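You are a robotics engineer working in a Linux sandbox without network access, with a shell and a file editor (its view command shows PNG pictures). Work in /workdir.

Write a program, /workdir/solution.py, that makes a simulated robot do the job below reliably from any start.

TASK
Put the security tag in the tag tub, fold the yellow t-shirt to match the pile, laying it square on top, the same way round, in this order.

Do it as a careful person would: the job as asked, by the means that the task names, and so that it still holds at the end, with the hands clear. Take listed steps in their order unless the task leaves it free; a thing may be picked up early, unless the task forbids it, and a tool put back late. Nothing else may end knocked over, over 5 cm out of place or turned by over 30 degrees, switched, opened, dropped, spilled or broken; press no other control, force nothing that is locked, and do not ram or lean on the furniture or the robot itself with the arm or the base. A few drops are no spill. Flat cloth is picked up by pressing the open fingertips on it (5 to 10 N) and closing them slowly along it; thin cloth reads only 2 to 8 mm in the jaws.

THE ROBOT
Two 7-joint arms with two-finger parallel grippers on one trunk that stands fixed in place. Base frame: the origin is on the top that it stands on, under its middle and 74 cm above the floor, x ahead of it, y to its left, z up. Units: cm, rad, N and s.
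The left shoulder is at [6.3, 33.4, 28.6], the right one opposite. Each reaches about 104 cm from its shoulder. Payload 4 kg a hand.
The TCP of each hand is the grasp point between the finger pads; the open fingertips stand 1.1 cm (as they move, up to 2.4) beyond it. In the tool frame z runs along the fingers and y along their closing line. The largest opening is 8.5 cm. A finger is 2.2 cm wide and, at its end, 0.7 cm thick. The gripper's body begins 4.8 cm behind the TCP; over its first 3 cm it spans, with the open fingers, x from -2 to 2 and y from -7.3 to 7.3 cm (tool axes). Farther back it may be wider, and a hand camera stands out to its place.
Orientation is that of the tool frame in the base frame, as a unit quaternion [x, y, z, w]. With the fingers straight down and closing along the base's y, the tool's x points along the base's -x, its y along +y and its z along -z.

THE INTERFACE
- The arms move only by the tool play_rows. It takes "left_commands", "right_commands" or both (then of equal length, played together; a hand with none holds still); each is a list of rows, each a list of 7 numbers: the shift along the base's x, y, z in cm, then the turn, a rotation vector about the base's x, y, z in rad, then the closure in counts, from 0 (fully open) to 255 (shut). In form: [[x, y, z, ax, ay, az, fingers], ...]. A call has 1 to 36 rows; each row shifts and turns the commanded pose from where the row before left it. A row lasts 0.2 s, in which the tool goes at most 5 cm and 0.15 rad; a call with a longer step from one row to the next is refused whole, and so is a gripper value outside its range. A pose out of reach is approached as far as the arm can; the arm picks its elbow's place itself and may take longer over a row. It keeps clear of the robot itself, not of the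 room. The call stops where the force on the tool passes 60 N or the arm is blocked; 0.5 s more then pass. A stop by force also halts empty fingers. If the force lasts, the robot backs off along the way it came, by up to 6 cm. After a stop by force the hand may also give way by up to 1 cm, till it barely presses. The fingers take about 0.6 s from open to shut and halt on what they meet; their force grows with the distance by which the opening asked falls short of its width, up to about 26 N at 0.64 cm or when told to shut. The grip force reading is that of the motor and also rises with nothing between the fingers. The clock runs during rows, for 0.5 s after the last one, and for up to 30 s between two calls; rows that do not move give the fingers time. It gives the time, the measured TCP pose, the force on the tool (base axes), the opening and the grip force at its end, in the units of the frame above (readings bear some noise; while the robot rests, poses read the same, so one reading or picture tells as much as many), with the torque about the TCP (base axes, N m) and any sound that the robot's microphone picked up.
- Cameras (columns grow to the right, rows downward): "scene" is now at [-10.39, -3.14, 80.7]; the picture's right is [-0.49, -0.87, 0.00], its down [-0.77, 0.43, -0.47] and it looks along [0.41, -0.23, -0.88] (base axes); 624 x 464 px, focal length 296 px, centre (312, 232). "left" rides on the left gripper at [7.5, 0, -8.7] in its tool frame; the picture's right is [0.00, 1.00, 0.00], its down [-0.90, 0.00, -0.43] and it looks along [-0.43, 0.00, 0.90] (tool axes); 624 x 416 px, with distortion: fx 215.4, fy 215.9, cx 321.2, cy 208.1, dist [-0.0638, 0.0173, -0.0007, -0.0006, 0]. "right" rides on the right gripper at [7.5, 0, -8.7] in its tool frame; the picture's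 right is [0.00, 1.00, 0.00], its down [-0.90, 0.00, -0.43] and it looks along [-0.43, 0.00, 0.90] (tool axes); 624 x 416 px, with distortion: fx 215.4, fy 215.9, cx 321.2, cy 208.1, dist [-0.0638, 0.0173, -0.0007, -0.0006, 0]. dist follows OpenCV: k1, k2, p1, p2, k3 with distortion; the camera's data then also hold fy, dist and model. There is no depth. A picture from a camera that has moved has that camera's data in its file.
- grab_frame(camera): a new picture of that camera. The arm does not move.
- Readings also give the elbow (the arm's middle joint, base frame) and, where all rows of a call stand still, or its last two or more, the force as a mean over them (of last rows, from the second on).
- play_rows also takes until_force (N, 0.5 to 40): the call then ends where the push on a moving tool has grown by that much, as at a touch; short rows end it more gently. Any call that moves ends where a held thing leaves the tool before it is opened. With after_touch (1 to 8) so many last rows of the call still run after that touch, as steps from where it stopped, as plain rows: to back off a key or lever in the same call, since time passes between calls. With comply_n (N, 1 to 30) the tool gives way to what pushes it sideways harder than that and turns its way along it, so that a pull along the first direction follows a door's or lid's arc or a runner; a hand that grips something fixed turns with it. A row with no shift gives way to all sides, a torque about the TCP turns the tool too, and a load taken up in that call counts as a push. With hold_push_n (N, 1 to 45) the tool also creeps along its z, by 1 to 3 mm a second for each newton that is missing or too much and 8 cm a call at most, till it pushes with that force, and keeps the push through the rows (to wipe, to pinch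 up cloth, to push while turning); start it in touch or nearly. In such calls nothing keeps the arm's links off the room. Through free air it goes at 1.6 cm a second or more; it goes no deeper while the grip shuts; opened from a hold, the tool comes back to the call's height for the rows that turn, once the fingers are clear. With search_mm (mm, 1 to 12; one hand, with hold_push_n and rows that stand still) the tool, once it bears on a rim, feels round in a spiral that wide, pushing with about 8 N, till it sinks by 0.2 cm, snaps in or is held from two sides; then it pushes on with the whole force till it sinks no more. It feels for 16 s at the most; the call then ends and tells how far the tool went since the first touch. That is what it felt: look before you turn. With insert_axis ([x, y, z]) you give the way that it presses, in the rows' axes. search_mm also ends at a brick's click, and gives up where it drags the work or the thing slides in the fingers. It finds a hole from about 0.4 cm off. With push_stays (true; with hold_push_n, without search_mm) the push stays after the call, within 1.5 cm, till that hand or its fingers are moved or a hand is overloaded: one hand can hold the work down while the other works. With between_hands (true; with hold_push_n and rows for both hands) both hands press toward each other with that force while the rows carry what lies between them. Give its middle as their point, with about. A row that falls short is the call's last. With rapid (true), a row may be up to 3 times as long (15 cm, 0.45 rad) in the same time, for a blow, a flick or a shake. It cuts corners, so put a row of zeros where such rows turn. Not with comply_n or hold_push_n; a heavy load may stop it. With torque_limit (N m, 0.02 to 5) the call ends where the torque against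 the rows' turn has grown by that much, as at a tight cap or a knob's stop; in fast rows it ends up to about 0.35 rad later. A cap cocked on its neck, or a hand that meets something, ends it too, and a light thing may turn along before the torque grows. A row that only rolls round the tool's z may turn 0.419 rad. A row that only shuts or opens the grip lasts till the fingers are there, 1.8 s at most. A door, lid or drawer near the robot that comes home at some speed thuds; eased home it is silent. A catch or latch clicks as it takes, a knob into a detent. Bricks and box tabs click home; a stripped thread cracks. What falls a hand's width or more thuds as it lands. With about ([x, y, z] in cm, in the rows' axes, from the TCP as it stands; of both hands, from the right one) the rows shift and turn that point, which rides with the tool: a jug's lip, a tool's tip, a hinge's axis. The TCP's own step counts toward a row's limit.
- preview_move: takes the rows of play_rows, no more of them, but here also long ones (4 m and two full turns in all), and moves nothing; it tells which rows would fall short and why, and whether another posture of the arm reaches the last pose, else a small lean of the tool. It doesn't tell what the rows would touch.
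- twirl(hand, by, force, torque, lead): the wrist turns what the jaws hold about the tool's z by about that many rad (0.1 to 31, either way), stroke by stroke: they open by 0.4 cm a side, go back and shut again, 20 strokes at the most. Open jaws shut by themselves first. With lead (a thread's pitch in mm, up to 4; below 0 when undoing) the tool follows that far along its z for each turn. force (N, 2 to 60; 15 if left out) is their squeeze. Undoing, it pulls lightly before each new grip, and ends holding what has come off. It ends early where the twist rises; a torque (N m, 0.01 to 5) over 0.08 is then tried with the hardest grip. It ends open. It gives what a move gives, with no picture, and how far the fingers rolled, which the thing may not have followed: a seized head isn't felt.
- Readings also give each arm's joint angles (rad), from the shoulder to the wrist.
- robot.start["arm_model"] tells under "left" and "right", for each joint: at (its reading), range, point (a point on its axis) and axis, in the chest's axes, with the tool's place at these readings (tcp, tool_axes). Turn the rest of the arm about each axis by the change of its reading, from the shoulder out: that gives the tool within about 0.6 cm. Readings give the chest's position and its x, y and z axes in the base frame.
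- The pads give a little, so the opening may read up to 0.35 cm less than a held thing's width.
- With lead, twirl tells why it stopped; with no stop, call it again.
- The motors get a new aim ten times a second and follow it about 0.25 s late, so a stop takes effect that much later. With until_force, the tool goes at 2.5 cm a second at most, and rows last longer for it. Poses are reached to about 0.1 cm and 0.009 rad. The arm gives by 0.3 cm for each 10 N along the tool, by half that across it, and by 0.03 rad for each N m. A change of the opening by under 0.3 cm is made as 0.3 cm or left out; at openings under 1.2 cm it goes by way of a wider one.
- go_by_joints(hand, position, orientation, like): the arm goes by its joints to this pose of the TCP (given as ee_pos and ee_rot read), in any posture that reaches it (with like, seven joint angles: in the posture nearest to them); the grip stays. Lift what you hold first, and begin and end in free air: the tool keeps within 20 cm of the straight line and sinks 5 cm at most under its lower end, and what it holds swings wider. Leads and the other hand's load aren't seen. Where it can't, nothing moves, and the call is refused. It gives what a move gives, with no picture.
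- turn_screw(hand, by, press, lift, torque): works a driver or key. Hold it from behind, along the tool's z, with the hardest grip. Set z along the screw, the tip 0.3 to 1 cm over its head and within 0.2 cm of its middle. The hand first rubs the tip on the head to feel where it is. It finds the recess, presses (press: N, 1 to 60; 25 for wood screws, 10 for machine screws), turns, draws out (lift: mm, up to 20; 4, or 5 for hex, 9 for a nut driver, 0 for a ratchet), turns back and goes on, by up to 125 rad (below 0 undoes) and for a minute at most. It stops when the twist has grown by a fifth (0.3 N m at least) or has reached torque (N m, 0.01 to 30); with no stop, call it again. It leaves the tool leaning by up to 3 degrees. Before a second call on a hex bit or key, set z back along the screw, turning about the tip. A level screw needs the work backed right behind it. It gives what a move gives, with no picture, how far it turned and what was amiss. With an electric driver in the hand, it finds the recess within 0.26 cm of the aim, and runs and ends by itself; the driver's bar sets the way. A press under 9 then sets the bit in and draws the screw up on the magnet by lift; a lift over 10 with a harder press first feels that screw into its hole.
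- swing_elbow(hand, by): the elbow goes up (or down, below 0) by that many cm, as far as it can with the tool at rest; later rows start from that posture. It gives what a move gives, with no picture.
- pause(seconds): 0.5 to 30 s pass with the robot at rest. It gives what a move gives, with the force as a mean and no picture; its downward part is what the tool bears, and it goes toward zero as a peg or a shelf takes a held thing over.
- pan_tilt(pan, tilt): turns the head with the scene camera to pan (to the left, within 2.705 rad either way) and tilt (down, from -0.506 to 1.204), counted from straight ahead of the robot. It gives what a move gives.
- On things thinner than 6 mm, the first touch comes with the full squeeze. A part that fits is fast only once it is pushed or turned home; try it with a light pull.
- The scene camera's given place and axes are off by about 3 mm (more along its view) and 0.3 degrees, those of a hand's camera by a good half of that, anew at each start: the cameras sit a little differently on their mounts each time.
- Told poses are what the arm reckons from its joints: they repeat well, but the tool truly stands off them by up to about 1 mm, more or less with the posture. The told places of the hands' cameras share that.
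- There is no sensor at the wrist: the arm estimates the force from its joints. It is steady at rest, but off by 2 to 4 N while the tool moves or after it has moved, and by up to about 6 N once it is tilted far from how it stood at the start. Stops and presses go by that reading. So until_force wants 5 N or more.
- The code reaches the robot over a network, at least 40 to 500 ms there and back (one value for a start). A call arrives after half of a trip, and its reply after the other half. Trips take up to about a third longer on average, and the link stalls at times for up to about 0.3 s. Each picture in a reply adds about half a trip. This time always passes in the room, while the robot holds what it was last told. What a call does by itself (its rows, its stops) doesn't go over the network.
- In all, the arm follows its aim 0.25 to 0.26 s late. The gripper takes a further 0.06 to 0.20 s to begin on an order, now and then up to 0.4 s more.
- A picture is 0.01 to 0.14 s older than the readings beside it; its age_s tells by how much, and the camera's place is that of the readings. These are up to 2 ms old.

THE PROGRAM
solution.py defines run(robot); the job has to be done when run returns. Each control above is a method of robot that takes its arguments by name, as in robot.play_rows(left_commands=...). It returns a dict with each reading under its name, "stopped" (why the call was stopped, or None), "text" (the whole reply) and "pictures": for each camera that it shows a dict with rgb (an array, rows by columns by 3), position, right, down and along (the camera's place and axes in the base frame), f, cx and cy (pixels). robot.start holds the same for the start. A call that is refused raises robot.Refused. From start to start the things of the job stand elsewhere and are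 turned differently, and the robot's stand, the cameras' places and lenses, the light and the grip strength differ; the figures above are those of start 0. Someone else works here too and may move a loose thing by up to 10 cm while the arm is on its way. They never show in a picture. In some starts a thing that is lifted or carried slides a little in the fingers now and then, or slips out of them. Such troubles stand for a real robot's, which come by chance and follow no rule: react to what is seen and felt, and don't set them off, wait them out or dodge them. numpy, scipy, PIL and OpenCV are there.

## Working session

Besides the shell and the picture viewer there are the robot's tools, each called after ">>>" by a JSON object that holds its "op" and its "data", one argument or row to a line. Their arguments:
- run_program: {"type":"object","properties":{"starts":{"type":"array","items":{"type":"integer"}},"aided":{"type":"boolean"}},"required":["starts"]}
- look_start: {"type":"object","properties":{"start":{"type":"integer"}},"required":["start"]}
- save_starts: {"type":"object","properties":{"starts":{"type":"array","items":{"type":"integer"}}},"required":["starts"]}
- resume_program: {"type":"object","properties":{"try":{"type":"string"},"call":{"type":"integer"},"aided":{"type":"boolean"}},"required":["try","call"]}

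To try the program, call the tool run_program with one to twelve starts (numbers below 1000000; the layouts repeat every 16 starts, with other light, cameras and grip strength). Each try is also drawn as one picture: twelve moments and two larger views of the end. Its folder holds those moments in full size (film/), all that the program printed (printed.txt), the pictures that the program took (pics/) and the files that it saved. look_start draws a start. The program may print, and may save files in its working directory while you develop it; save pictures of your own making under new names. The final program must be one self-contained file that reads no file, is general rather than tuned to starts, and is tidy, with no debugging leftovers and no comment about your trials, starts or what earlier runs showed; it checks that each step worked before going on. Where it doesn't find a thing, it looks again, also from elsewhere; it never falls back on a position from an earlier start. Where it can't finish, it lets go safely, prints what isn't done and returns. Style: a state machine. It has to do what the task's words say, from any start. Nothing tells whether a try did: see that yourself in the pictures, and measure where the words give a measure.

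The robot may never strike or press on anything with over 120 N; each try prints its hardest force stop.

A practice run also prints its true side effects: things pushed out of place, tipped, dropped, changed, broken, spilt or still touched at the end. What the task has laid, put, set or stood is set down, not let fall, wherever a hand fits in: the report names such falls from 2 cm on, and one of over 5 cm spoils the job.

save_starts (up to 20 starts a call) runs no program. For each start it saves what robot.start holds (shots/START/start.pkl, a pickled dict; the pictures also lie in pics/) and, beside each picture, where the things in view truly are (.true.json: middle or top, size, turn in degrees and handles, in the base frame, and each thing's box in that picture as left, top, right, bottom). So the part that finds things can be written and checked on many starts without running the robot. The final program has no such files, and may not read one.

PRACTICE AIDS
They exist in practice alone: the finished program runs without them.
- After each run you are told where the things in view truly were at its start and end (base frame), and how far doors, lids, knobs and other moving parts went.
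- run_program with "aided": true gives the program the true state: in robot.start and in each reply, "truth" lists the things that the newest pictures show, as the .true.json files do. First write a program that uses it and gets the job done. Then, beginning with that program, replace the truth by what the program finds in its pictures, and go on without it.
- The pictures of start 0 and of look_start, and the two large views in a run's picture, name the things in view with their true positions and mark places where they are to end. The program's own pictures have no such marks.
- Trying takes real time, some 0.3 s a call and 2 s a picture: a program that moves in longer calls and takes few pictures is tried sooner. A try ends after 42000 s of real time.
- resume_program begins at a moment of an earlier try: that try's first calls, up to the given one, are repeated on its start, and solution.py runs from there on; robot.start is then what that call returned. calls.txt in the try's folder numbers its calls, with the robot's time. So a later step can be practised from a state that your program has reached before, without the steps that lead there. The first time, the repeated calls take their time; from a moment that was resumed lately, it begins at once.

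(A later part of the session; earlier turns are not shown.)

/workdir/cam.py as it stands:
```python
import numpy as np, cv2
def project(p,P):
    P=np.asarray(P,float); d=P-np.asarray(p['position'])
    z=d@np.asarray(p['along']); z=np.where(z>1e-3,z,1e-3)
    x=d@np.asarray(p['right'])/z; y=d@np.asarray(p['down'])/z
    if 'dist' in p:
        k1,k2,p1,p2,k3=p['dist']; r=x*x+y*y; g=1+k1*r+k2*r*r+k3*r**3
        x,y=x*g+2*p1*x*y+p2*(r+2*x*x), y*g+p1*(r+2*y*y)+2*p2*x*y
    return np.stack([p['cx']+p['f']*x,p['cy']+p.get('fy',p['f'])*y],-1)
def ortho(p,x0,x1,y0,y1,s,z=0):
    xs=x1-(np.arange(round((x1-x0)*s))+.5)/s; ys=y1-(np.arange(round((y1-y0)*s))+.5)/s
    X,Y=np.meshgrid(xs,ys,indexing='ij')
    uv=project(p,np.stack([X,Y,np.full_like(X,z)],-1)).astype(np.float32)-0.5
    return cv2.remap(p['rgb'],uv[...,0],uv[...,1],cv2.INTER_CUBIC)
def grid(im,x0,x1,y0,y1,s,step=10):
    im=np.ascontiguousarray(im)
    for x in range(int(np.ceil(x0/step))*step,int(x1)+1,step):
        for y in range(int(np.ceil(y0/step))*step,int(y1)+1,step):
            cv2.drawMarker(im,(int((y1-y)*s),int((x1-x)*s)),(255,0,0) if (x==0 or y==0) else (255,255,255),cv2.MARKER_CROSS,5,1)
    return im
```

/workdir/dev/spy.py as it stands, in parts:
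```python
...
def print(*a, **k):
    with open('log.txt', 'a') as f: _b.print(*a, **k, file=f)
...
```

View /workdir/v/m.png

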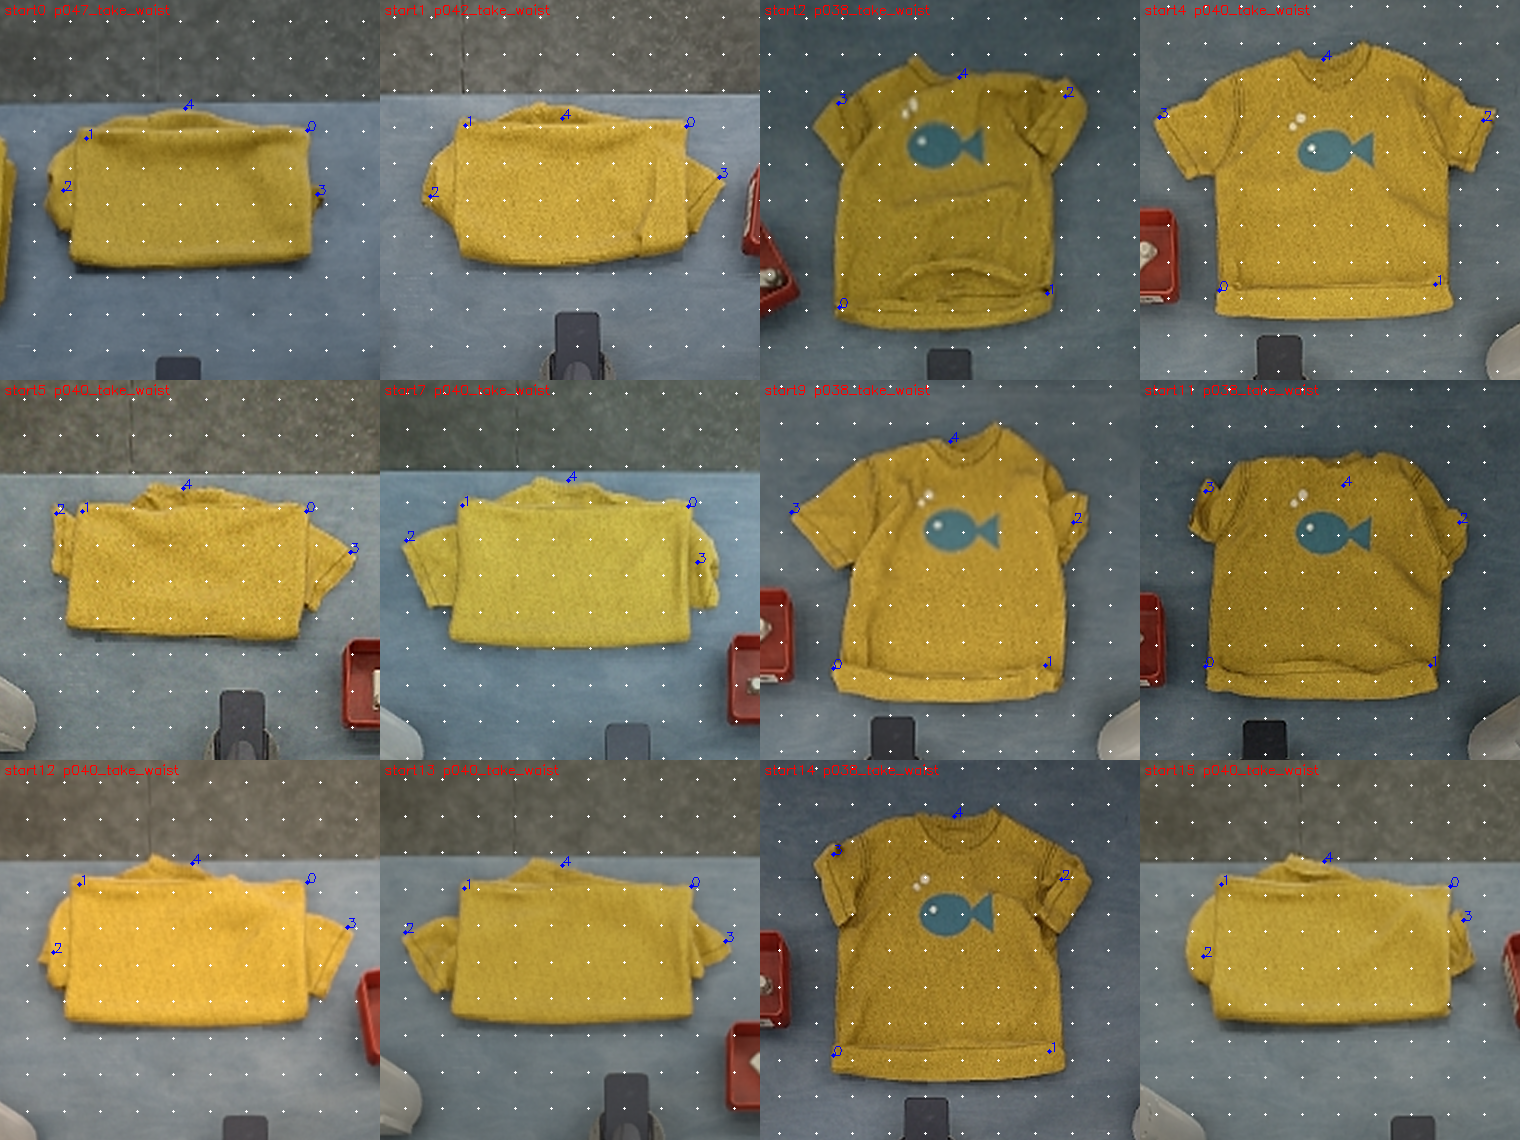

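```bash
cd /workdir; python - <<'EOF'
import pickle,glob
for s in (0,4,7,12,14,15):
    p=pickle.load(open(sorted(glob.glob(f'runs/017_start{s}/p*_inspect.pkl'))[0],'rb'))
    for t in p['truth']:
        if 'own_corners' in t: print(s,{k:v for k,v in t.items() if k not in('own_corners','box','name')})
    if s==0: print([t for t in p['truth'] if 'folded' in t['name']])
    print('   pile est',p['pile'],[(t['centre'],t['yaw']) for t in p['truth'] if 'folded' in t['name']][:1])
EOF
cat hangv.py | head -30; python hangv.py 017 lay_on_pile:0,lay_on_pile:1,lay_on_pile:2,inspect:1 8 190 24 0 7 12 13 15 1 4 14
```

```text
0 {'centre': [30.4, 31.6, 7.8], 'corners': [[41.8, 37.6, 9.0], [18.1, 40.4, 7.6], [18.0, 23.1, 7.1], [40.0, 23.5, 8.3]], 'top_z': 10.3, 'lies_open': 0.27, 'neck': [17.8, 32.8, 6.4]}
[{'name': 'folded yellow t-shirt', 'centre': [27.4, 31.5, 5.2], 'size': [18.9, 22.9, 2.1], 'yaw': 83.0, 'tilt': 0, 'foot_top_z': [4.2, 6.2]}, {'name': 'folded yellow t-shirt', 'centre': [27.1, 32.7, 3.1], 'size': [18.9, 22.9, 2.1], 'yaw': 84.0, 'tilt': 0, 'foot_top_z': [1.8, 4.3]}, {'name': 'folded yellow t-shirt', 'centre': [26.6, 32.4, 1.0], 'size': [18.9, 22.9, 2.1], 'yaw': 82.0, 'tilt': 0, 'foot_top_z': [-0.2, 2.2]}]
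   pile est (array([28.34840457, 31.57670354]), np.float64(175.7848431207559)) [([27.4, 31.5, 5.2], 83.0)]
4 {'centre': [27.1, -40.3, 7.7], 'corners': [[17.0, -32.7, 9.2], [16.8, -47.6, 9.0], [39.6, -47.7, 7.4], [38.3, -31.3, 7.9]], 'top_z': 10.8, 'lies_open': 0.28, 'neck': [39.1, -38.9, 6.4]}
   pile est (array([ 28.93756107, -39.93179341]), np.float64(4.026579060770018)) [([28.5, -39.9, 5.2], -87.0)]
7 {'centre': [31.9, 41.2, 7.6], 'corners': [[43.3, 36.1, 8.2], [39.5, 51.6, 6.9], [17.7, 45.8, 6.4], [23.2, 28.9, 7.3]], 'top_z': 11.2, 'lies_open': 0.29, 'neck': [19.5, 37.2, 6.4]}
   pile est (array([29.70575671, 40.43074952]), np.float64(-162.93411103828007)) [([29.0, 40.3, 5.2], 105.0)]
12 {'centre': [31.3, 43.0, 7.7], 'corners': [[43.1, 39.1, 7.5], [38.9, 52.6, 6.9], [16.0, 44.8, 6.8], [23.1, 30.4, 6.7]], 'top_z': 12.5, 'lies_open': 0.28, 'neck': [18.9, 40.1, 6.4]}
   pile est (array([30.61248299, 42.25267351]), np.float64(-164.3736243637415)) [([29.8, 41.7, 5.2], 104.0)]
14 {'centre': [24.2, -35.1, 7.8], 'corners': [[14.0, -29.9, 6.5], [17.6, -44.9, 8.0], [40.1, -38.3, 6.4], [34.9, -25.1, 7.8]], 'top_z': 10.9, 'lies_open': 0.26, 'neck': [37.3, -34.1, 6.4]}
   pile est (array([ 26.81179577, -35.0135887 ]), np.float64(14.528089659945152)) [([26.0, -34.6, 5.2], -76.0)]
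15 {'centre': [34.4, 44.3, 8.0], 'corners': [[45.9, 46.9, 8.4], [22.5, 55.1, 7.2], [20.8, 39.7, 7.5], [41.7, 34.6, 8.0]], 'top_z': 10.7, 'lies_open': 0.25, 'neck': [22.3, 49.7, 6.4]}
   pile est (array([32.92960957, 44.89458162]), np.float64(163.81001301673427)) [([32.2, 44.5, 5.2], 71.0)]
# usage: hangv.py run spec cols size half starts : perspective crops round the shirt
import sys,pickle,glob,numpy as np,cv2
from cam import *
from stage import sheet
def tile(f,size,half):
    p=pickle.load(open(f,'rb')); T=[t for t in (p.get('truth') or []) if 'own_corners' in t]
    P=np.array(T[0]['centre'],float) if T else np.array([*p['pile'][0],7.])
    c=project(p,P); r=half*p['f']/np.linalg.norm(P-p['position'])
    M=np.array([[size/2/r,0,size/2-c[0]*size/2/r],[0,size/2/r,size/2-c[1]*size/2/r]])
    im=cv2.warpAffine(p['rgb'][:,:,::-1],M,(size,size),flags=cv2.INTER_CUBIC)
    for t in T:
        for i,q in enumerate(t['own_corners']+[t['neck']]):
            q=project(p,q)-.5; q=tuple(int(x) for x in M@[*q,1]); cv2.circle(im,q,2,(255,0,0),-1); cv2.putText(im,str(i),q,0,.45,(255,0,0),1)
    cv2.putText(im,f.split('/')[-2][4:]+' '+f.split('/')[-1][:-4],(4,14),0,0.45,(0,0,255),1); return im
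if __name__=='__main__':
    run,spec=sys.argv[1],sys.argv[2].split(','); cols,size,half=map(float,sys.argv[3:6])
    dirs=[f'runs/{run}_start{s}' for s in sys.argv[6:]] or sorted(glob.glob(f'runs/{run}_*'),key=lambda d:int(d.split('start')[1]))
    ims=[]
    for d in dirs:
        for sp in spec:
            st,n=sp.split(':'); fs=sorted(glob.glob(f'{d}/p*_{st}.pkl'))
            try: ims.append(tile(fs[int(n)],int(size),half))
            except IndexError: ims.append(np.zeros((int(size),int(size),3),np.uint8))
    sheet(ims,int(cols))
```

View /workdir/v/m.png

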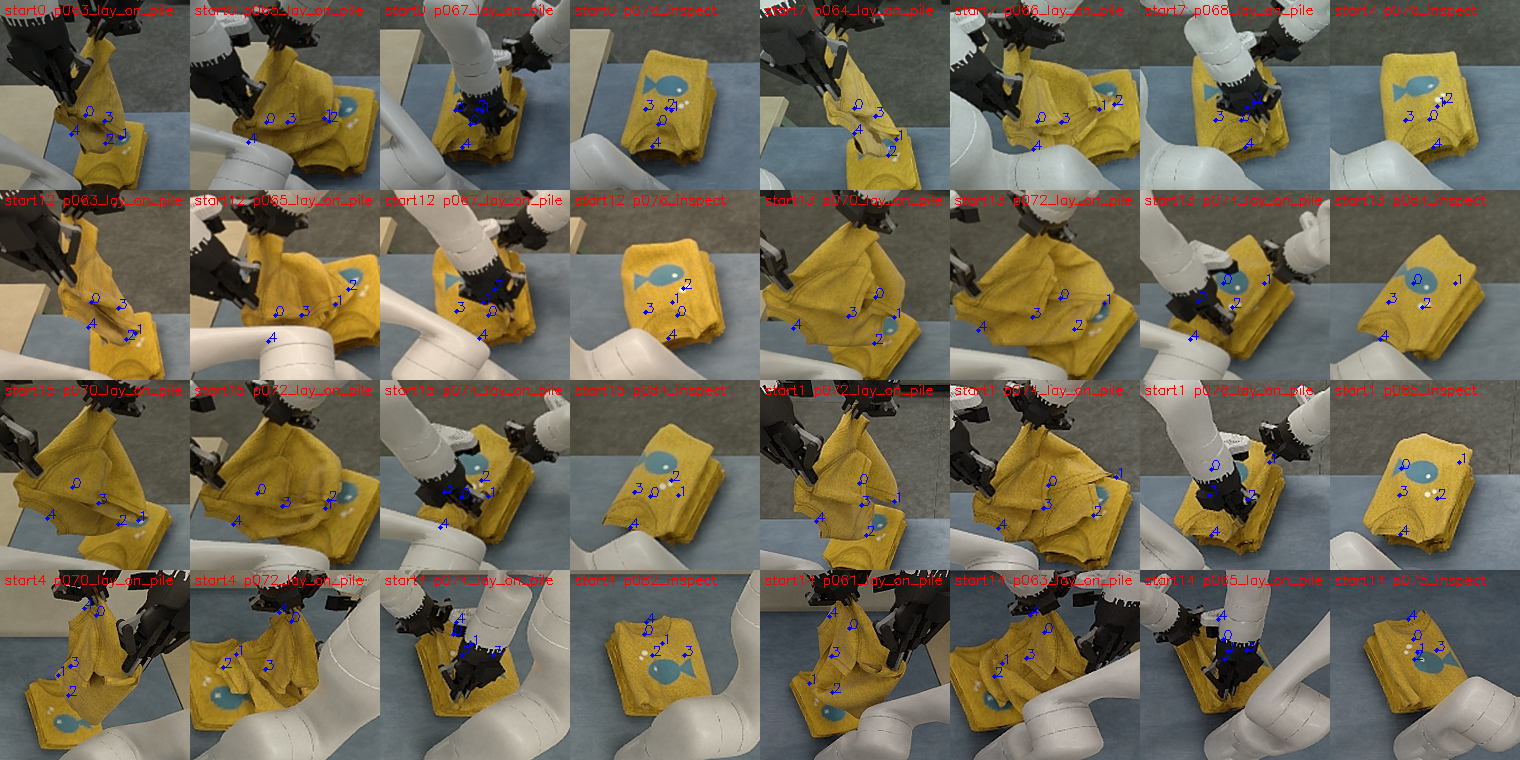

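```bash
cd /workdir; ls; wc -l src/*.py dev/*.py; cat mk.sh; cat src/a_base.py
```

```text
cam.py
crop.py
dev
hangv.py
mk.sh
mont.py
ov.py
pics
pushes.py
runs
shots
solution.py
src
src_old
stage.py
start0
sur
v
var.py
   366 src/a_base.py
   230 src/b_see.py
   622 src/c_job.py
    19 dev/d1.py
     2 dev/d2.py
    18 dev/e1.py
    14 dev/e2.py
    18 dev/e3.py
    12 dev/e4.py
    33 dev/e5.py
    50 dev/e6.py
   139 dev/e7.py
   157 dev/e8.py
    13 dev/e9.py
   165 dev/lib0.py
   179 dev/lib1.py
     9 dev/mkvar.py
    75 dev/mock.py
    78 dev/spy.py
    26 dev/t_heap.py
    34 dev/t_see.py
  2259 total
#!/bin/bash
cd /workdir
cat src/a_base.py src/b_see.py src/c_job.py > solution.py
if [ -n "$1" ]; then cat dev/spy.py dev/$1.py >> solution.py; fi
"""Puts the security tag in its tub, then folds the t-shirt and lays it on the pile.

Lengths are in cm and angles in degrees, in the base frame. A hand's pose is told by the place of
its closed fingertips, its yaw (the way along the width of the pads, at right angles to the closing
line) and its lean (the way in which the fingers point away from straight down).
"""
from collections import Counter
from contextlib import suppress
from dataclasses import dataclass

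import cv2
import numpy as np
from scipy.optimize import least_squares
from scipy.spatial.transform import Rotation

HANDS = ('left', 'right')
SIDE = {'left': 1, 'right': -1}
OTHER = {'left': 'right', 'right': 'left'}
ACROSS = np.array([0.0, 1.0])

# The robot.
SHOULDER = {hand: np.array([6.0, 33.0 * SIDE[hand], 28.6]) for hand in HANDS}
TIP = 2.4                       # closed fingertips beyond the TCP
WRIST = 33.35                   # wrist centre behind the closed fingertips
UPPER_ARM, FOREARM = 42.1, 31.4
SPAN = (26.5, 70.0)             # usable distance from shoulder to wrist
CAMERA = (7.5, 0.0, -11.1)      # a hand's camera, from the closed fingertips
TWIST = 122.0                   # usable yaw to either side of the wrist's middle
MAST_RADIUS, ARM_RADIUS = 5.5, 5.5
# Balls (x, y, z from the fingertips, radius) that cover hand, camera and wrist.
HAND_BALLS = np.array([[0, 4.5, -7, 2.3], [0, -4.5, -7, 2.3], [0, 0, -13, 4.5], [7.5, 0, -11, 2.8],
                       [-6, 0, -12, 2.0], [0, 0, -20, 4.7], [5.5, 0, -20, 3.5], [0, 0, -27, 4.7]])

# The things: the corners of one half of the outline, along and across, and the height.
TAG_SHAPE = ([(-2.7, 1.0), (2.7, 1.0)], 1.5)
TUB_SHAPE = ([(-5.4, 4.6), (-4.6, 5.4), (4.6, 5.4), (5.4, 4.6)], 5.0)
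PILE_SHAPE = ([(-10.3, 7.4), (-9.4, 8.3), (8.6, 8.5), (10.9, 4.9)], 6.3)
PILE_LENGTH, PILE_WIDTH, PILE_TOP = 22.9, 18.9, PILE_SHAPE[1]


class Trouble(Exception):
    """A move did not end where it was meant to."""


# ---------------------------------------------------------------- geometry

def wrap(angle):
    return (angle + 180.0) % 360.0 - 180.0


def unit(angle):
    return np.stack([np.cos(np.radians(angle)), np.sin(np.radians(angle))], -1)


def heading(vector):
    vector = np.asarray(vector)
    return np.degrees(np.arctan2(vector[..., 1], vector[..., 0]))


def norm(vector):
    return np.linalg.norm(vector, axis=-1)


def excess(value):
    return np.maximum(value, 0.0)


def tilting(lean):
    lean = np.radians(lean)
    return Rotation.from_rotvec(np.stack([lean[..., 1], -lean[..., 0], 0 * lean[..., 0]], -1))


def orientation(yaw, lean):
    return tilting(lean) * Rotation.from_euler('z', yaw, degrees=True) * Rotation.from_quat([0, 1, 0, 0])


def yaw_and_lean(rotation):
    axis = rotation.apply([0, 0, 1])
    lean = unit(heading(axis)) * np.degrees(np.arccos(np.clip(-axis[2], -1, 1)))
    return np.degrees((orientation(0, lean).inv() * rotation).as_rotvec()[2]) * -1, lean


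def finger_axis(lean):
    lean = np.radians(lean)
    angle = norm(lean)[..., None]
    return np.concatenate([lean * np.sinc(angle / np.pi), -np.cos(angle)], -1)


def closure(opening):
    """Gripper counts for an opening; 0 shuts with full force."""
    if opening <= 0:
        return 255
    return float(np.interp(opening, [0, 2.7, 4.5, 5.2, 8.5], [228, 172, 120, 100, 0]))


def shortening(opening):
    """How far the fingertips draw back as they open."""
    return float(np.interp(opening, [0, 2, 3.5, 5.2, 7, 8.5], [0, 0.02, 0.1, 0.3, 0.75, 1.3]))


# ---------------------------------------------------------------- reach

LEANS = np.array([(a, b) for a in range(-72, 73, 2) for b in range(-72, 73, 2) if np.hypot(a, b) <= 72], float)


def middle_yaw(hand, tip, lean):
    """The yaw at which the last joint stands in the middle of its range."""
    wrist = np.asarray(tip[:3], float) - WRIST * finger_axis(lean)
    return heading(wrist - SHOULDER[hand]) + 180.0


def strain(hand, tip, leans, roomy=False):
    """For each lean, by how much the arm would be out of reach or too near to the robot itself.

    With `roomy` the upper arm also keeps from standing upright, where the arm may change its posture.
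    """
    shoulder = SHOULDER[hand]
    axes = finger_axis(leans)
    wrists = tip - WRIST * axes
    span = norm(wrists - shoulder)
    total = excess(SPAN[0] - span) + excess(span - SPAN[1])
    if roomy:
        total += excess(FOREARM + 5 - norm(wrists - shoulder - (0, 0, UPPER_ARM)))
    for back, radius in ((6, 4), (12, 6), (20, 6), (27, 5), (WRIST, 5.5)):
        spots = tip - back * axes
        own = np.hypot(norm(spots[:, :2] - shoulder[:2]), excess(spots[:, 2] - 33))
        other = norm(spots[:, :2] - SHOULDER[OTHER[hand]][:2])
        total += excess(radius + MAST_RADIUS + 0.5 - norm(spots[:, :2]))
        total += excess(radius + ARM_RADIUS + 0.5 - own) + excess(radius + ARM_RADIUS + 2 - other)
    arm = wrists[:, :2] - shoulder[:2]
    share = np.clip(-(arm @ shoulder[:2]) / np.maximum(norm(arm) ** 2, 1e-6), 0, 1)
    total += excess(2 * MAST_RADIUS - norm(shoulder[:2] + share[:, None] * arm))
    return total + 20 * ((wrists[:, 0] < shoulder[0]) & (wrists[:, 1] * SIDE[hand] < 0))


def reachable_lean(hand, tips, wish=(0, 0), stiff=None, roomy=False):
    """The lean nearest to the wish that suits one place or several; changes along the heading `stiff` count more."""
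    wish = np.asarray(wish, float)
    leans = np.vstack([wish, LEANS])
    worst = np.max([strain(hand, tip[:3], leans, roomy) for tip in np.atleast_2d(tips)], axis=0)
    cost = norm(leans - wish) + 40 * worst
    if stiff is not None:
        cost += 3 * np.abs((leans - wish) @ unit(stiff))
    return leans[np.argmin(cost)]


def easier_yaw(hand, tip, yaw, lean=None):
    """Of a yaw and its opposite, the one that twists the wrist less."""
    middle = middle_yaw(hand, tip, reachable_lean(hand, tip) if lean is None else lean)
    return middle + wrap(2 * (yaw - middle)) / 2


def plan_grip(hand, tip, yaws, posts=()):
    """The cheapest (cost, yaw, lean) for the fingertips at `tip`, clear of posts (xy, radius, height)."""
    tip = np.asarray(tip, float)
    posts = [((0, 0), MAST_RADIUS, 99), *((SHOULDER[h][:2], ARM_RADIUS, 35) for h in HANDS), *posts]
    leans = LEANS[norm(LEANS) <= 52]
    base = norm(leans) + 40 * strain(hand, tip, leans)
    middle = middle_yaw(hand, tip, leans)
    plans = []
    for yaw in yaws:
        twist = np.abs(wrap(yaw - middle))
        cost = base + 2 * np.abs(leans @ unit(yaw + 90)) + 0.05 * twist + 3 * excess(twist - TWIST)
        balls = tip + np.einsum('nij,kj->nki', orientation(yaw, leans).as_matrix(), HAND_BALLS[:, :3])
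        radii = HAND_BALLS[:, 3] + 1.0
        cost += 20 * excess(radii - balls[..., 2]).sum(1)
        for centre, radius, height in posts:
            gap = np.hypot(excess(norm(balls[..., :2] - centre) - radius), excess(balls[..., 2] - height))
            cost += 20 * excess(radii - gap).sum(1)
        plans.append((cost.min(), yaw, leans[np.argmin(cost)]))
    return min(plans, key=lambda plan: plan[0])


def doorway(hand, state):
    """The nearest state in front of the mast and the arms' bases, where a hand has room to turn."""
    state = state.copy()
    if state[0] < 22:
        out = state[1] * SIDE[hand]
        limit = 16 + 2 * excess(state[0] - 8)
        out = max(out, 56) if out > 33 else np.clip(out, -limit, limit)
        state[:2] = 32 if 0 < out < 33 else 24, out * SIDE[hand]
    return state


def route(hand, start, end):
    """States that lead over the things, on an arc round the shoulder."""
    lifted = [np.array([*state[:2], max(state[2], 15), *state[3:]]) for state in (start, end)]
    if norm(end[:2] - start[:2]) < 12 and abs(end[3] - start[3]) < 20:
        return [start, lifted[0], *[lifted[1]] * 10, end]
    pivot = SHOULDER[hand][:2]
    first, last = (doorway(hand, state) for state in lifted)
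    polar = np.array([(norm(state[:2] - pivot), heading(state[:2] - pivot)) for state in (first, last)])
    arc = []
    for share in np.linspace(0, 1, 5):
        state = first + share * (last - first)
        radius, bearing = polar[0] + share * (polar[1] - polar[0])
        bulge = min(1.0, norm(last[:2] - first[:2]) * min(share, 1 - share) / 12)
        state[:2] = pivot + (radius + bulge * (np.clip(radius, 40, 46) - radius)) * unit(bearing)
        state[0] = min(state[0], 44.0)
        state[4:6] = reachable_lean(hand, state, state[4:6], roomy=True)
        middle = middle_yaw(hand, state, state[4:6])
        state[3] = middle + np.clip(state[3] - middle, -TWIST - 20, TWIST + 20)
        arc.append(state)
    out, back = np.linspace(lifted[0], arc[0], 4)[1:-1], np.linspace(arc[-1], lifted[1], 4)[1:-1]
    for state in (*out, *back):
        state[4:6] = reachable_lean(hand, state, state[4:6])
    return [start, lifted[0], *out, *arc, *back, lifted[1], end]


# ---------------------------------------------------------------- motion

@dataclass
class To:
    """A waypoint; what is left out stays as it is. The lean is a wish unless `exact` is set."""
    at: object = None
    z: float = None
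    by: object = None
    yaw: float = None
    lean: object = None
    opening: float = None
    exact: bool = False


class Arms:
    """Moves the hands along waypoints. A state is [x, y, z, yaw, lean x, lean y, closure]."""

    def __init__(self, robot):
        self.robot = robot
        self.reading = dict(robot.start)
        self.state, self.wish = {}, {}
        for hand in HANDS:
            gripping = self.reading[hand + '_finger_force'] > 15
            self.state[hand] = np.array([*self.pose(hand), closure(0 if gripping else self.opening(hand))])
            self.wish[hand] = self.state[hand][4:6].copy()

    def call(self, control, **arguments):
        reply = getattr(self.robot, control)(**arguments)
        self.reading.update(reply)
        return reply

    def opening(self, hand):
        return self.reading[hand + '_grip_width']

    def tip(self, hand):
        return self.state[hand][:3].copy()

    def yaw(self, hand):
        return self.state[hand][3]

    def lean(self, hand):
        return self.state[hand][4:6].copy()

    def pose(self, hand):
        """The measured pose, with the yaw counted on as far as the wrist is wound."""
        yaw, lean = yaw_and_lean(Rotation.from_quat(self.reading[hand + '_ee_rot']))
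        tip = np.array(self.reading[hand + '_ee_pos']) + TIP * finger_axis(lean)
        wound = middle_yaw(hand, tip, lean) - SIDE[hand] * np.degrees(self.reading[hand + '_joint angles'][6])
        return np.array([*tip, wound + wrap(yaw - wound), *lean])

    def targets(self, hand, waypoints):
        states = [self.state[hand].copy()]
        for point in waypoints:
            state = states[-1].copy()
            if point.at is not None:
                state[:len(point.at)] = point.at
            if point.z is not None:
                state[2] = point.z
            if point.by is not None:
                state[:3] += point.by
            if point.lean is not None:
                state[4:6] = self.wish[hand] = np.array(point.lean, float)
            if not point.exact:
                state[4:6] = reachable_lean(hand, state, self.wish[hand])
            if point.yaw is not None:
                middle = middle_yaw(hand, state, state[4:6])
                state[3] = middle + wrap(point.yaw - middle)
            if point.opening is not None:
                state[6] = closure(point.opening)
            states.append(state)
        return states

    @staticmethod
    def rows(states):
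        turns = [orientation(state[3], state[4:6]) for state in states]
        places = [state[:3] - TIP * finger_axis(state[4:6]) for state in states]
        return [[*map(float, places[i] - places[i - 1]), *map(float, (turns[i] * turns[i - 1].inv()).as_rotvec()),
                 int(round(states[i][6]))] for i in range(1, len(states))]

    def move(self, paths, **settings):
        """Plays the hands' waypoints together."""
        self.follow({hand: self.targets(hand, path) for hand, path in paths.items()}, **settings)

    def follow(self, targets, step=4.5, least=1, **options):
        """Plays the hands' states together, with at most `step` cm a row and at least `least` rows a leg."""
        legs = max(map(len, targets.values())) - 1
        steps, counts = np.broadcast_to(step, legs), np.broadcast_to(least, legs)
        tracks = {hand: [states[0]] for hand, states in targets.items()}
        for leg in range(legs):
            ends = {hand: (states[min(leg, len(states) - 1)], states[min(leg + 1, len(states) - 1)])
                    for hand, states in targets.items()}
            count = max(counts[leg], *(int(np.ceil(max(norm(b[:3] - a[:3]) / steps[leg], norm(b[3:6] - a[3:6]) / 8.4,
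                                                       abs(b[6] - a[6]) / 255) - 1e-6))
                                       for a, b in ends.values()))
            while count:
                parts = {hand: list(np.linspace(a, b, count + 1)) for hand, (a, b) in ends.items()}
                if all(norm(row[:3]) < 4.95 and norm(row[3:6]) < 0.149
                       for part in parts.values() for row in self.rows(part)):
                    for hand, part in parts.items():
                        tracks[hand] += part[1:]
                    break
                count += 1
        total = max(map(len, tracks.values())) - 1
        for first in range(0, total, 36):
            self.play({hand: track[first:first + 37] for hand, track in tracks.items()}, options)

    def play(self, tracks, options):
        reply = self.call('play_rows', **{hand + '_commands': self.rows(track) for hand, track in tracks.items()},
                          **options)
        misses = []
        for hand, track in tracks.items():
            state, pose = track[-1].copy(), self.pose(hand)
            miss = norm(state[:3] - pose[:3])
            pressing = norm(self.reading[hand + '_force']) > 4
            if reply['stopped'] or miss > (1.5 if pressing else 0.4):
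                state[:6] = pose
            self.state[hand] = state
            misses.append(miss)
        if max(misses) > 2.5 or (reply['stopped'] and 'until_force' not in options):
            raise Trouble(reply['stopped'] or f'a hand stopped {max(misses):.1f} cm short')

    def go(self, hand, *waypoints, **settings):
        self.move({hand: waypoints}, **settings)

    def travel(self, goals):
        """Takes hands through free air to their goals, and leaves the arms in the plain elbow-up posture."""
        routes = {hand: route(hand, *self.targets(hand, [goal])) for hand, goal in goals.items()}
        try:
            self.follow(routes, step=4.9, least=0)
        except Trouble as trouble:
            print(f'going by the joints, since {trouble}')
        for hand, states in routes.items():
            self.settle(hand, states[-1])

    def settle(self, hand, state):
        """Goes to a state by the joints, unless the arm stands there in the plain posture."""
        middle = middle_yaw(hand, state, state[4:6])
        plain = -SIDE[hand] * np.radians([middle - 180, 0, 0, 0, 0, 0, state[3] - middle]) + (0, 0.4, 0, 1.6, 0, 1.1, 0)
        joints = self.reading[hand + '_joint angles']
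        arrived = norm(self.tip(hand) - state[:3]) < 1.5 and abs(self.yaw(hand) - state[3]) < 5
        if arrived and max(abs(joints[i] - plain[i]) for i in (0, 2)) < 1.5 and abs(joints[4]) < 2.0:
            return
        if not arrived and self.tip(hand)[2] < 12:
            self.go(hand, To(z=15, exact=True))
        try:
            self.call('go_by_joints', hand=hand, like=[float(v) for v in plain],
                      position=[float(v) for v in state[:3] - TIP * finger_axis(state[4:6])],
                      orientation=[float(v) for v in orientation(state[3], state[4:6]).as_quat()])
        except self.robot.Refused:
            if not arrived:
                raise
        self.state[hand][:6] = self.pose(hand)

    def look(self, camera, height=0.0):
        return View(self.call('grab_frame', camera=camera)['pictures'][camera], height)
```

```bash
cd /workdir; cat src/b_see.py
```

```text
# ---------------------------------------------------------------- seeing

CELL = 0.2
CELLS = np.stack(np.meshgrid(np.arange(-16, 72, CELL), np.arange(-86, 86, CELL), indexing='ij'), -1)


def disc(radius):
    return cv2.getStructuringElement(cv2.MORPH_ELLIPSE, (2 * round(radius / CELL) + 1,) * 2)


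def grown(mask, radius):
    return cv2.dilate(mask.astype(np.uint8), disc(radius)) > 0


def opened(mask, radius):
    return cv2.morphologyEx(mask.astype(np.uint8), cv2.MORPH_OPEN, disc(radius)) > 0


def closed(mask, radius):
    return cv2.morphologyEx(mask.astype(np.uint8), cv2.MORPH_CLOSE, disc(radius)) > 0


def area(mask):
    return np.count_nonzero(mask) * CELL ** 2


def filled(mask, convex=False):
    outlines = cv2.findContours(mask.astype(np.uint8), cv2.RETR_EXTERNAL, cv2.CHAIN_APPROX_SIMPLE)[0]
    if convex and outlines:
        outlines = [cv2.convexHull(np.vstack(outlines))]
    return cv2.drawContours(np.zeros(mask.shape, np.uint8), outlines, -1, 1, cv2.FILLED) > 0


def blobs(mask, smallest, largest=np.inf):
    """The connected parts of a mask whose area lies in a range, the biggest first."""
    _, labels, stats, _ = cv2.connectedComponentsWithStats(mask.astype(np.uint8))
    areas = stats[:, cv2.CC_STAT_AREA] * CELL ** 2
    return [labels == i for i in np.argsort(-areas) if i and smallest <= areas[i] <= largest]


def near(centre, radius):
    return norm(CELLS - np.asarray(centre)[:2]) <= radius


class View:
    """A picture cast onto a level plane, sorted into the colours of the things."""

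    def __init__(self, picture, height=0.0):
        self.picture, self.height = picture, height
        self.eye = np.array(picture['position'], float)
        rays = np.dstack([CELLS, np.full(CELLS.shape[:2], height)]) - self.eye
        depth = rays @ np.array(picture['along'])
        x, y = (rays @ np.array(picture[axis]) / np.maximum(depth, 1.0) for axis in ('right', 'down'))
        k1, k2, p1, p2, k3 = picture.get('dist', (0, 0, 0, 0, 0))
        square = np.minimum(x * x + y * y, 6.0)
        gain = 1 + k1 * square + k2 * square ** 2 + k3 * square ** 3
        x, y = (x * gain + 2 * p1 * x * y + p2 * (square + 2 * x * x),
                y * gain + 2 * p2 * x * y + p1 * (square + 2 * y * y))
        columns = (picture['cx'] + picture['f'] * x - 0.5).astype(np.float32)
        rows = (picture['cy'] + picture.get('fy', picture['f']) * y - 0.5).astype(np.float32)
        rgb = cv2.GaussianBlur(np.asarray(picture['rgb'], np.float32), (3, 3), 0.6)
        self.rgb = cv2.remap(rgb, columns, rows, cv2.INTER_LINEAR) * (depth > 1.0)[..., None]
        red, green, blue = np.moveaxis(self.rgb, -1, 0) + 1.0
        self.lit = self.rgb.max(-1) > 35
        self.bright = red
        self.blueness = np.log(blue / red)
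        self.red = self.lit & (green < 0.6 * red) & (blue < 0.6 * red)
        self.yellow = self.lit & (blue < 0.52 * red) & (green >= 0.6 * red) & (green < 1.1 * red)
        bluish = self.lit & (self.blueness > -0.05) & (CELLS[..., 0] > 0) & (CELLS[..., 0] < 38)
        self.table_blue = np.median(self.blueness[bluish]) if bluish.any() else 0.15
        self.table = self.lit & (self.blueness > self.table_blue - 0.11)

    def on_table(self, blob):
        """The share of a blob's surroundings that is table."""
        return self.table[grown(blob, 2.0) & ~filled(grown(blob, 1.0))].mean()

    def print_on(self, blob):
        """The blue print that a yellow blob shows."""
        return filled(blob) & self.lit & (self.blueness > 0.1)

    def lowered(self, points, z):
        """Where points that are seen on this plane lie if their height is z."""
        return self.eye[:2] + (points - self.eye[:2]) * (self.eye[2] - z) / (self.eye[2] - self.height)


@dataclass
class Box:
    centre: np.ndarray
    yaw: float
    misfit: float


def silhouette(view, shape, pose):
    """Where the corners of an upright thing at (x, y, yaw) are seen."""
    half, height = shape
    corners = np.vstack([half, np.array(half) * (1, -1)])
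    foot = pose[:2] + corners @ np.array([unit(pose[2]), unit(pose[2] + 90)])
    eye = view.eye
    return np.vstack([eye[:2] + (foot - eye[:2]) * (eye[2] - view.height) / (eye[2] - z) for z in (0, height)])


def fit_box(view, blob, shape, yaws=range(0, 180, 30)):
    """The place at which an upright thing of that shape gives the outline of the blob."""
    ways = unit(np.arange(0, 360, 10))
    seen = (CELLS[blob] @ ways.T).max(0)

    def misfit(pose):
        return (silhouette(view, shape, pose) @ ways.T).max(0) - seen

    middle = view.lowered(CELLS[blob].mean(0), shape[1] / 2)
    best = min((least_squares(misfit, [*middle, yaw], loss='soft_l1', f_scale=0.5, x_scale=[1, 1, 10])
                for yaw in yaws), key=lambda fit: fit.cost)
    return Box(best.x[:2], wrap(best.x[2]), float(np.sqrt(np.mean(best.fun ** 2))))


def best_of(boxes):
    return min((box for box in boxes if box is not None), key=lambda box: box.misfit, default=None)


def find_tub(view):
    shapes = [filled(blob, convex=True) for blob in blobs(closed(view.red, 0.6), 30, 600)]
    return best_of(fit_box(view, shape, TUB_SHAPE) for shape in shapes if view.on_table(shape) > 0.3)


def white_on_table(view):
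    """What is both brighter and less blue than the table round it."""
    small = cv2.resize(view.bright, None, fx=0.2, fy=0.2, interpolation=cv2.INTER_AREA)
    level = cv2.resize(cv2.medianBlur(np.clip(small, 0, 255).astype(np.uint8), 13), view.bright.shape[::-1])
    pale = (view.blueness < view.table_blue - 0.07) & (view.blueness > -0.45)
    return pale & (view.bright > 1.22 * level) & ~grown(view.red | view.yellow, 0.5)


def find_tag(view, within=None):
    """The white blob that is most like the tag: of its outline, bright, and with table all round it."""
    boxes = []
    for blob in blobs(closed(white_on_table(view), 0.4), 6, 45):
        if within is None or within[blob].any():
            contrast = view.bright[blob].mean() / view.bright[grown(blob, 2.0) & ~grown(blob, 1.0)].mean()
            box = fit_box(view, blob, TAG_SHAPE)
            box.misfit += 2 * (1 - view.on_table(blob)) + 2 * excess(1.5 - contrast)
            boxes.append(box)
    return best_of(box for box in boxes if box.misfit < 1.6)


def tub_holds_tag(view):
    for blob in blobs(closed(view.red, 0.6), 30, 600):
        inside = ~grown(~filled(blob, convex=True), 0.8)
        level = np.median(view.bright[blob])
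        if blobs(opened(inside & (view.blueness > -0.45) & (view.bright > 0.7 * level), 0.5), 3.5, 40):
            return True
    return False


def garments(view, without=False):
    """The yellow things on the table."""
    return [blob for blob in blobs(opened(closed(view.yellow, 0.4) & ~np.asarray(without), 0.4), 60)
            if view.on_table(blob) > 0.25]


def find_pile(view, height=PILE_TOP, without=False):
    """The pile, with its yaw toward the collar, which lies opposite the print."""
    boxes, shape = [], (PILE_SHAPE[0], height)
    for blob in garments(view, without):
        mark = view.print_on(blob)
        if area(mark) > 6:
            box = fit_box(view, blob, shape)
            away = box.centre - view.lowered(CELLS[mark].mean(0), height)
            boxes.append(fit_box(view, blob, shape, heading(away) + np.array([-20, 0, 20])))
    return best_of(boxes)


def find_shirt(view, pile):
    """The biggest yellow thing on the table other than the pile."""
    cells = np.round((silhouette(view, PILE_SHAPE, (*pile.centre, pile.yaw)) - CELLS[0, 0]) / CELL)
    covered = cv2.fillConvexPoly(np.zeros(CELLS.shape[:2], np.uint8), cv2.convexHull(np.int32(cells[:, ::-1])), 1)
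    return next((filled(blob) for blob in garments(view, grown(covered, 1.4))), None)


def find_ends(shirt):
    """The narrow ends that stick out of a heap, the longest first, each as (tip, heading inward)."""
    core = opened(shirt, 4.4)
    depth = cv2.distanceTransform((~core).astype(np.uint8), cv2.DIST_L2, 5) * CELL
    ends = []
    for lobe in blobs(shirt & (depth > 0.5), 1.5):
        points, longest = CELLS[lobe], depth[lobe].max()
        outer = points[depth[lobe] > 0.6 * longest].mean(0)
        inward = heading(CELLS[shirt & near(outer, 6.0)].mean(0) - outer)
        behind = np.percentile((points - outer) @ unit(inward), 2)
        ends.append((longest * np.sqrt(area(lobe)), outer + behind * unit(inward), inward))
    return [end[1:] for end in sorted(ends, key=lambda end: -end[0])]


def front_edge(view, y):
    """How far ahead the table ends, or the end of the view."""
    band = np.abs(CELLS[0, :, 1] - y) < 25
    clear = view.lit & ~grown(view.yellow | view.red, 1.0)
    profile = np.ma.median(np.ma.masked_array(view.blueness, ~clear)[:, band], axis=1).filled(view.table_blue)
    reach = round(2.0 / CELL)
    fall = np.convolve(profile, [-1] * reach + [1] * reach, 'same') / reach
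    xs = CELLS[:, 0, 0]
    fall[(xs < 30) | (xs > xs[-1] - 3)] = 0
    return xs[np.argmax(fall)] if fall.max() > 0.06 else xs[-1]


class Outline:
    """A shirt that lies with its collar toward +x or -x: `down` runs from the collar, `across` from the middle."""

    def __init__(self, mask, way):
        points = CELLS[mask]
        self.way = way
        along, across = points[:, 0] * way, points[:, 1]
        self.middle = np.median(across)
        self.collar = np.percentile(along[np.abs(across - self.middle) < 7], 99.7)
        self.down, self.across = self.collar - along, across - self.middle

    def spot(self, across, down):
        return np.array([self.way * (self.collar - down), self.middle + across])

    def side(self, side, first, last):
        """How far the cloth mostly reaches to one side between two levels."""
        return np.median([(side * self.across)[np.abs(self.down - level) < 0.3].max(initial=0.0)
                          for level in np.linspace(first, last, 5)])

    def top(self, across):
        """The level at which the cloth begins."""
        return self.down[np.abs(self.across - across) < 0.8].min(initial=50.0)

    def bottom(self, across):
        """The level at which the cloth ends."""
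        return self.down[np.abs(self.across - across) < 0.8].max(initial=0.0)
```

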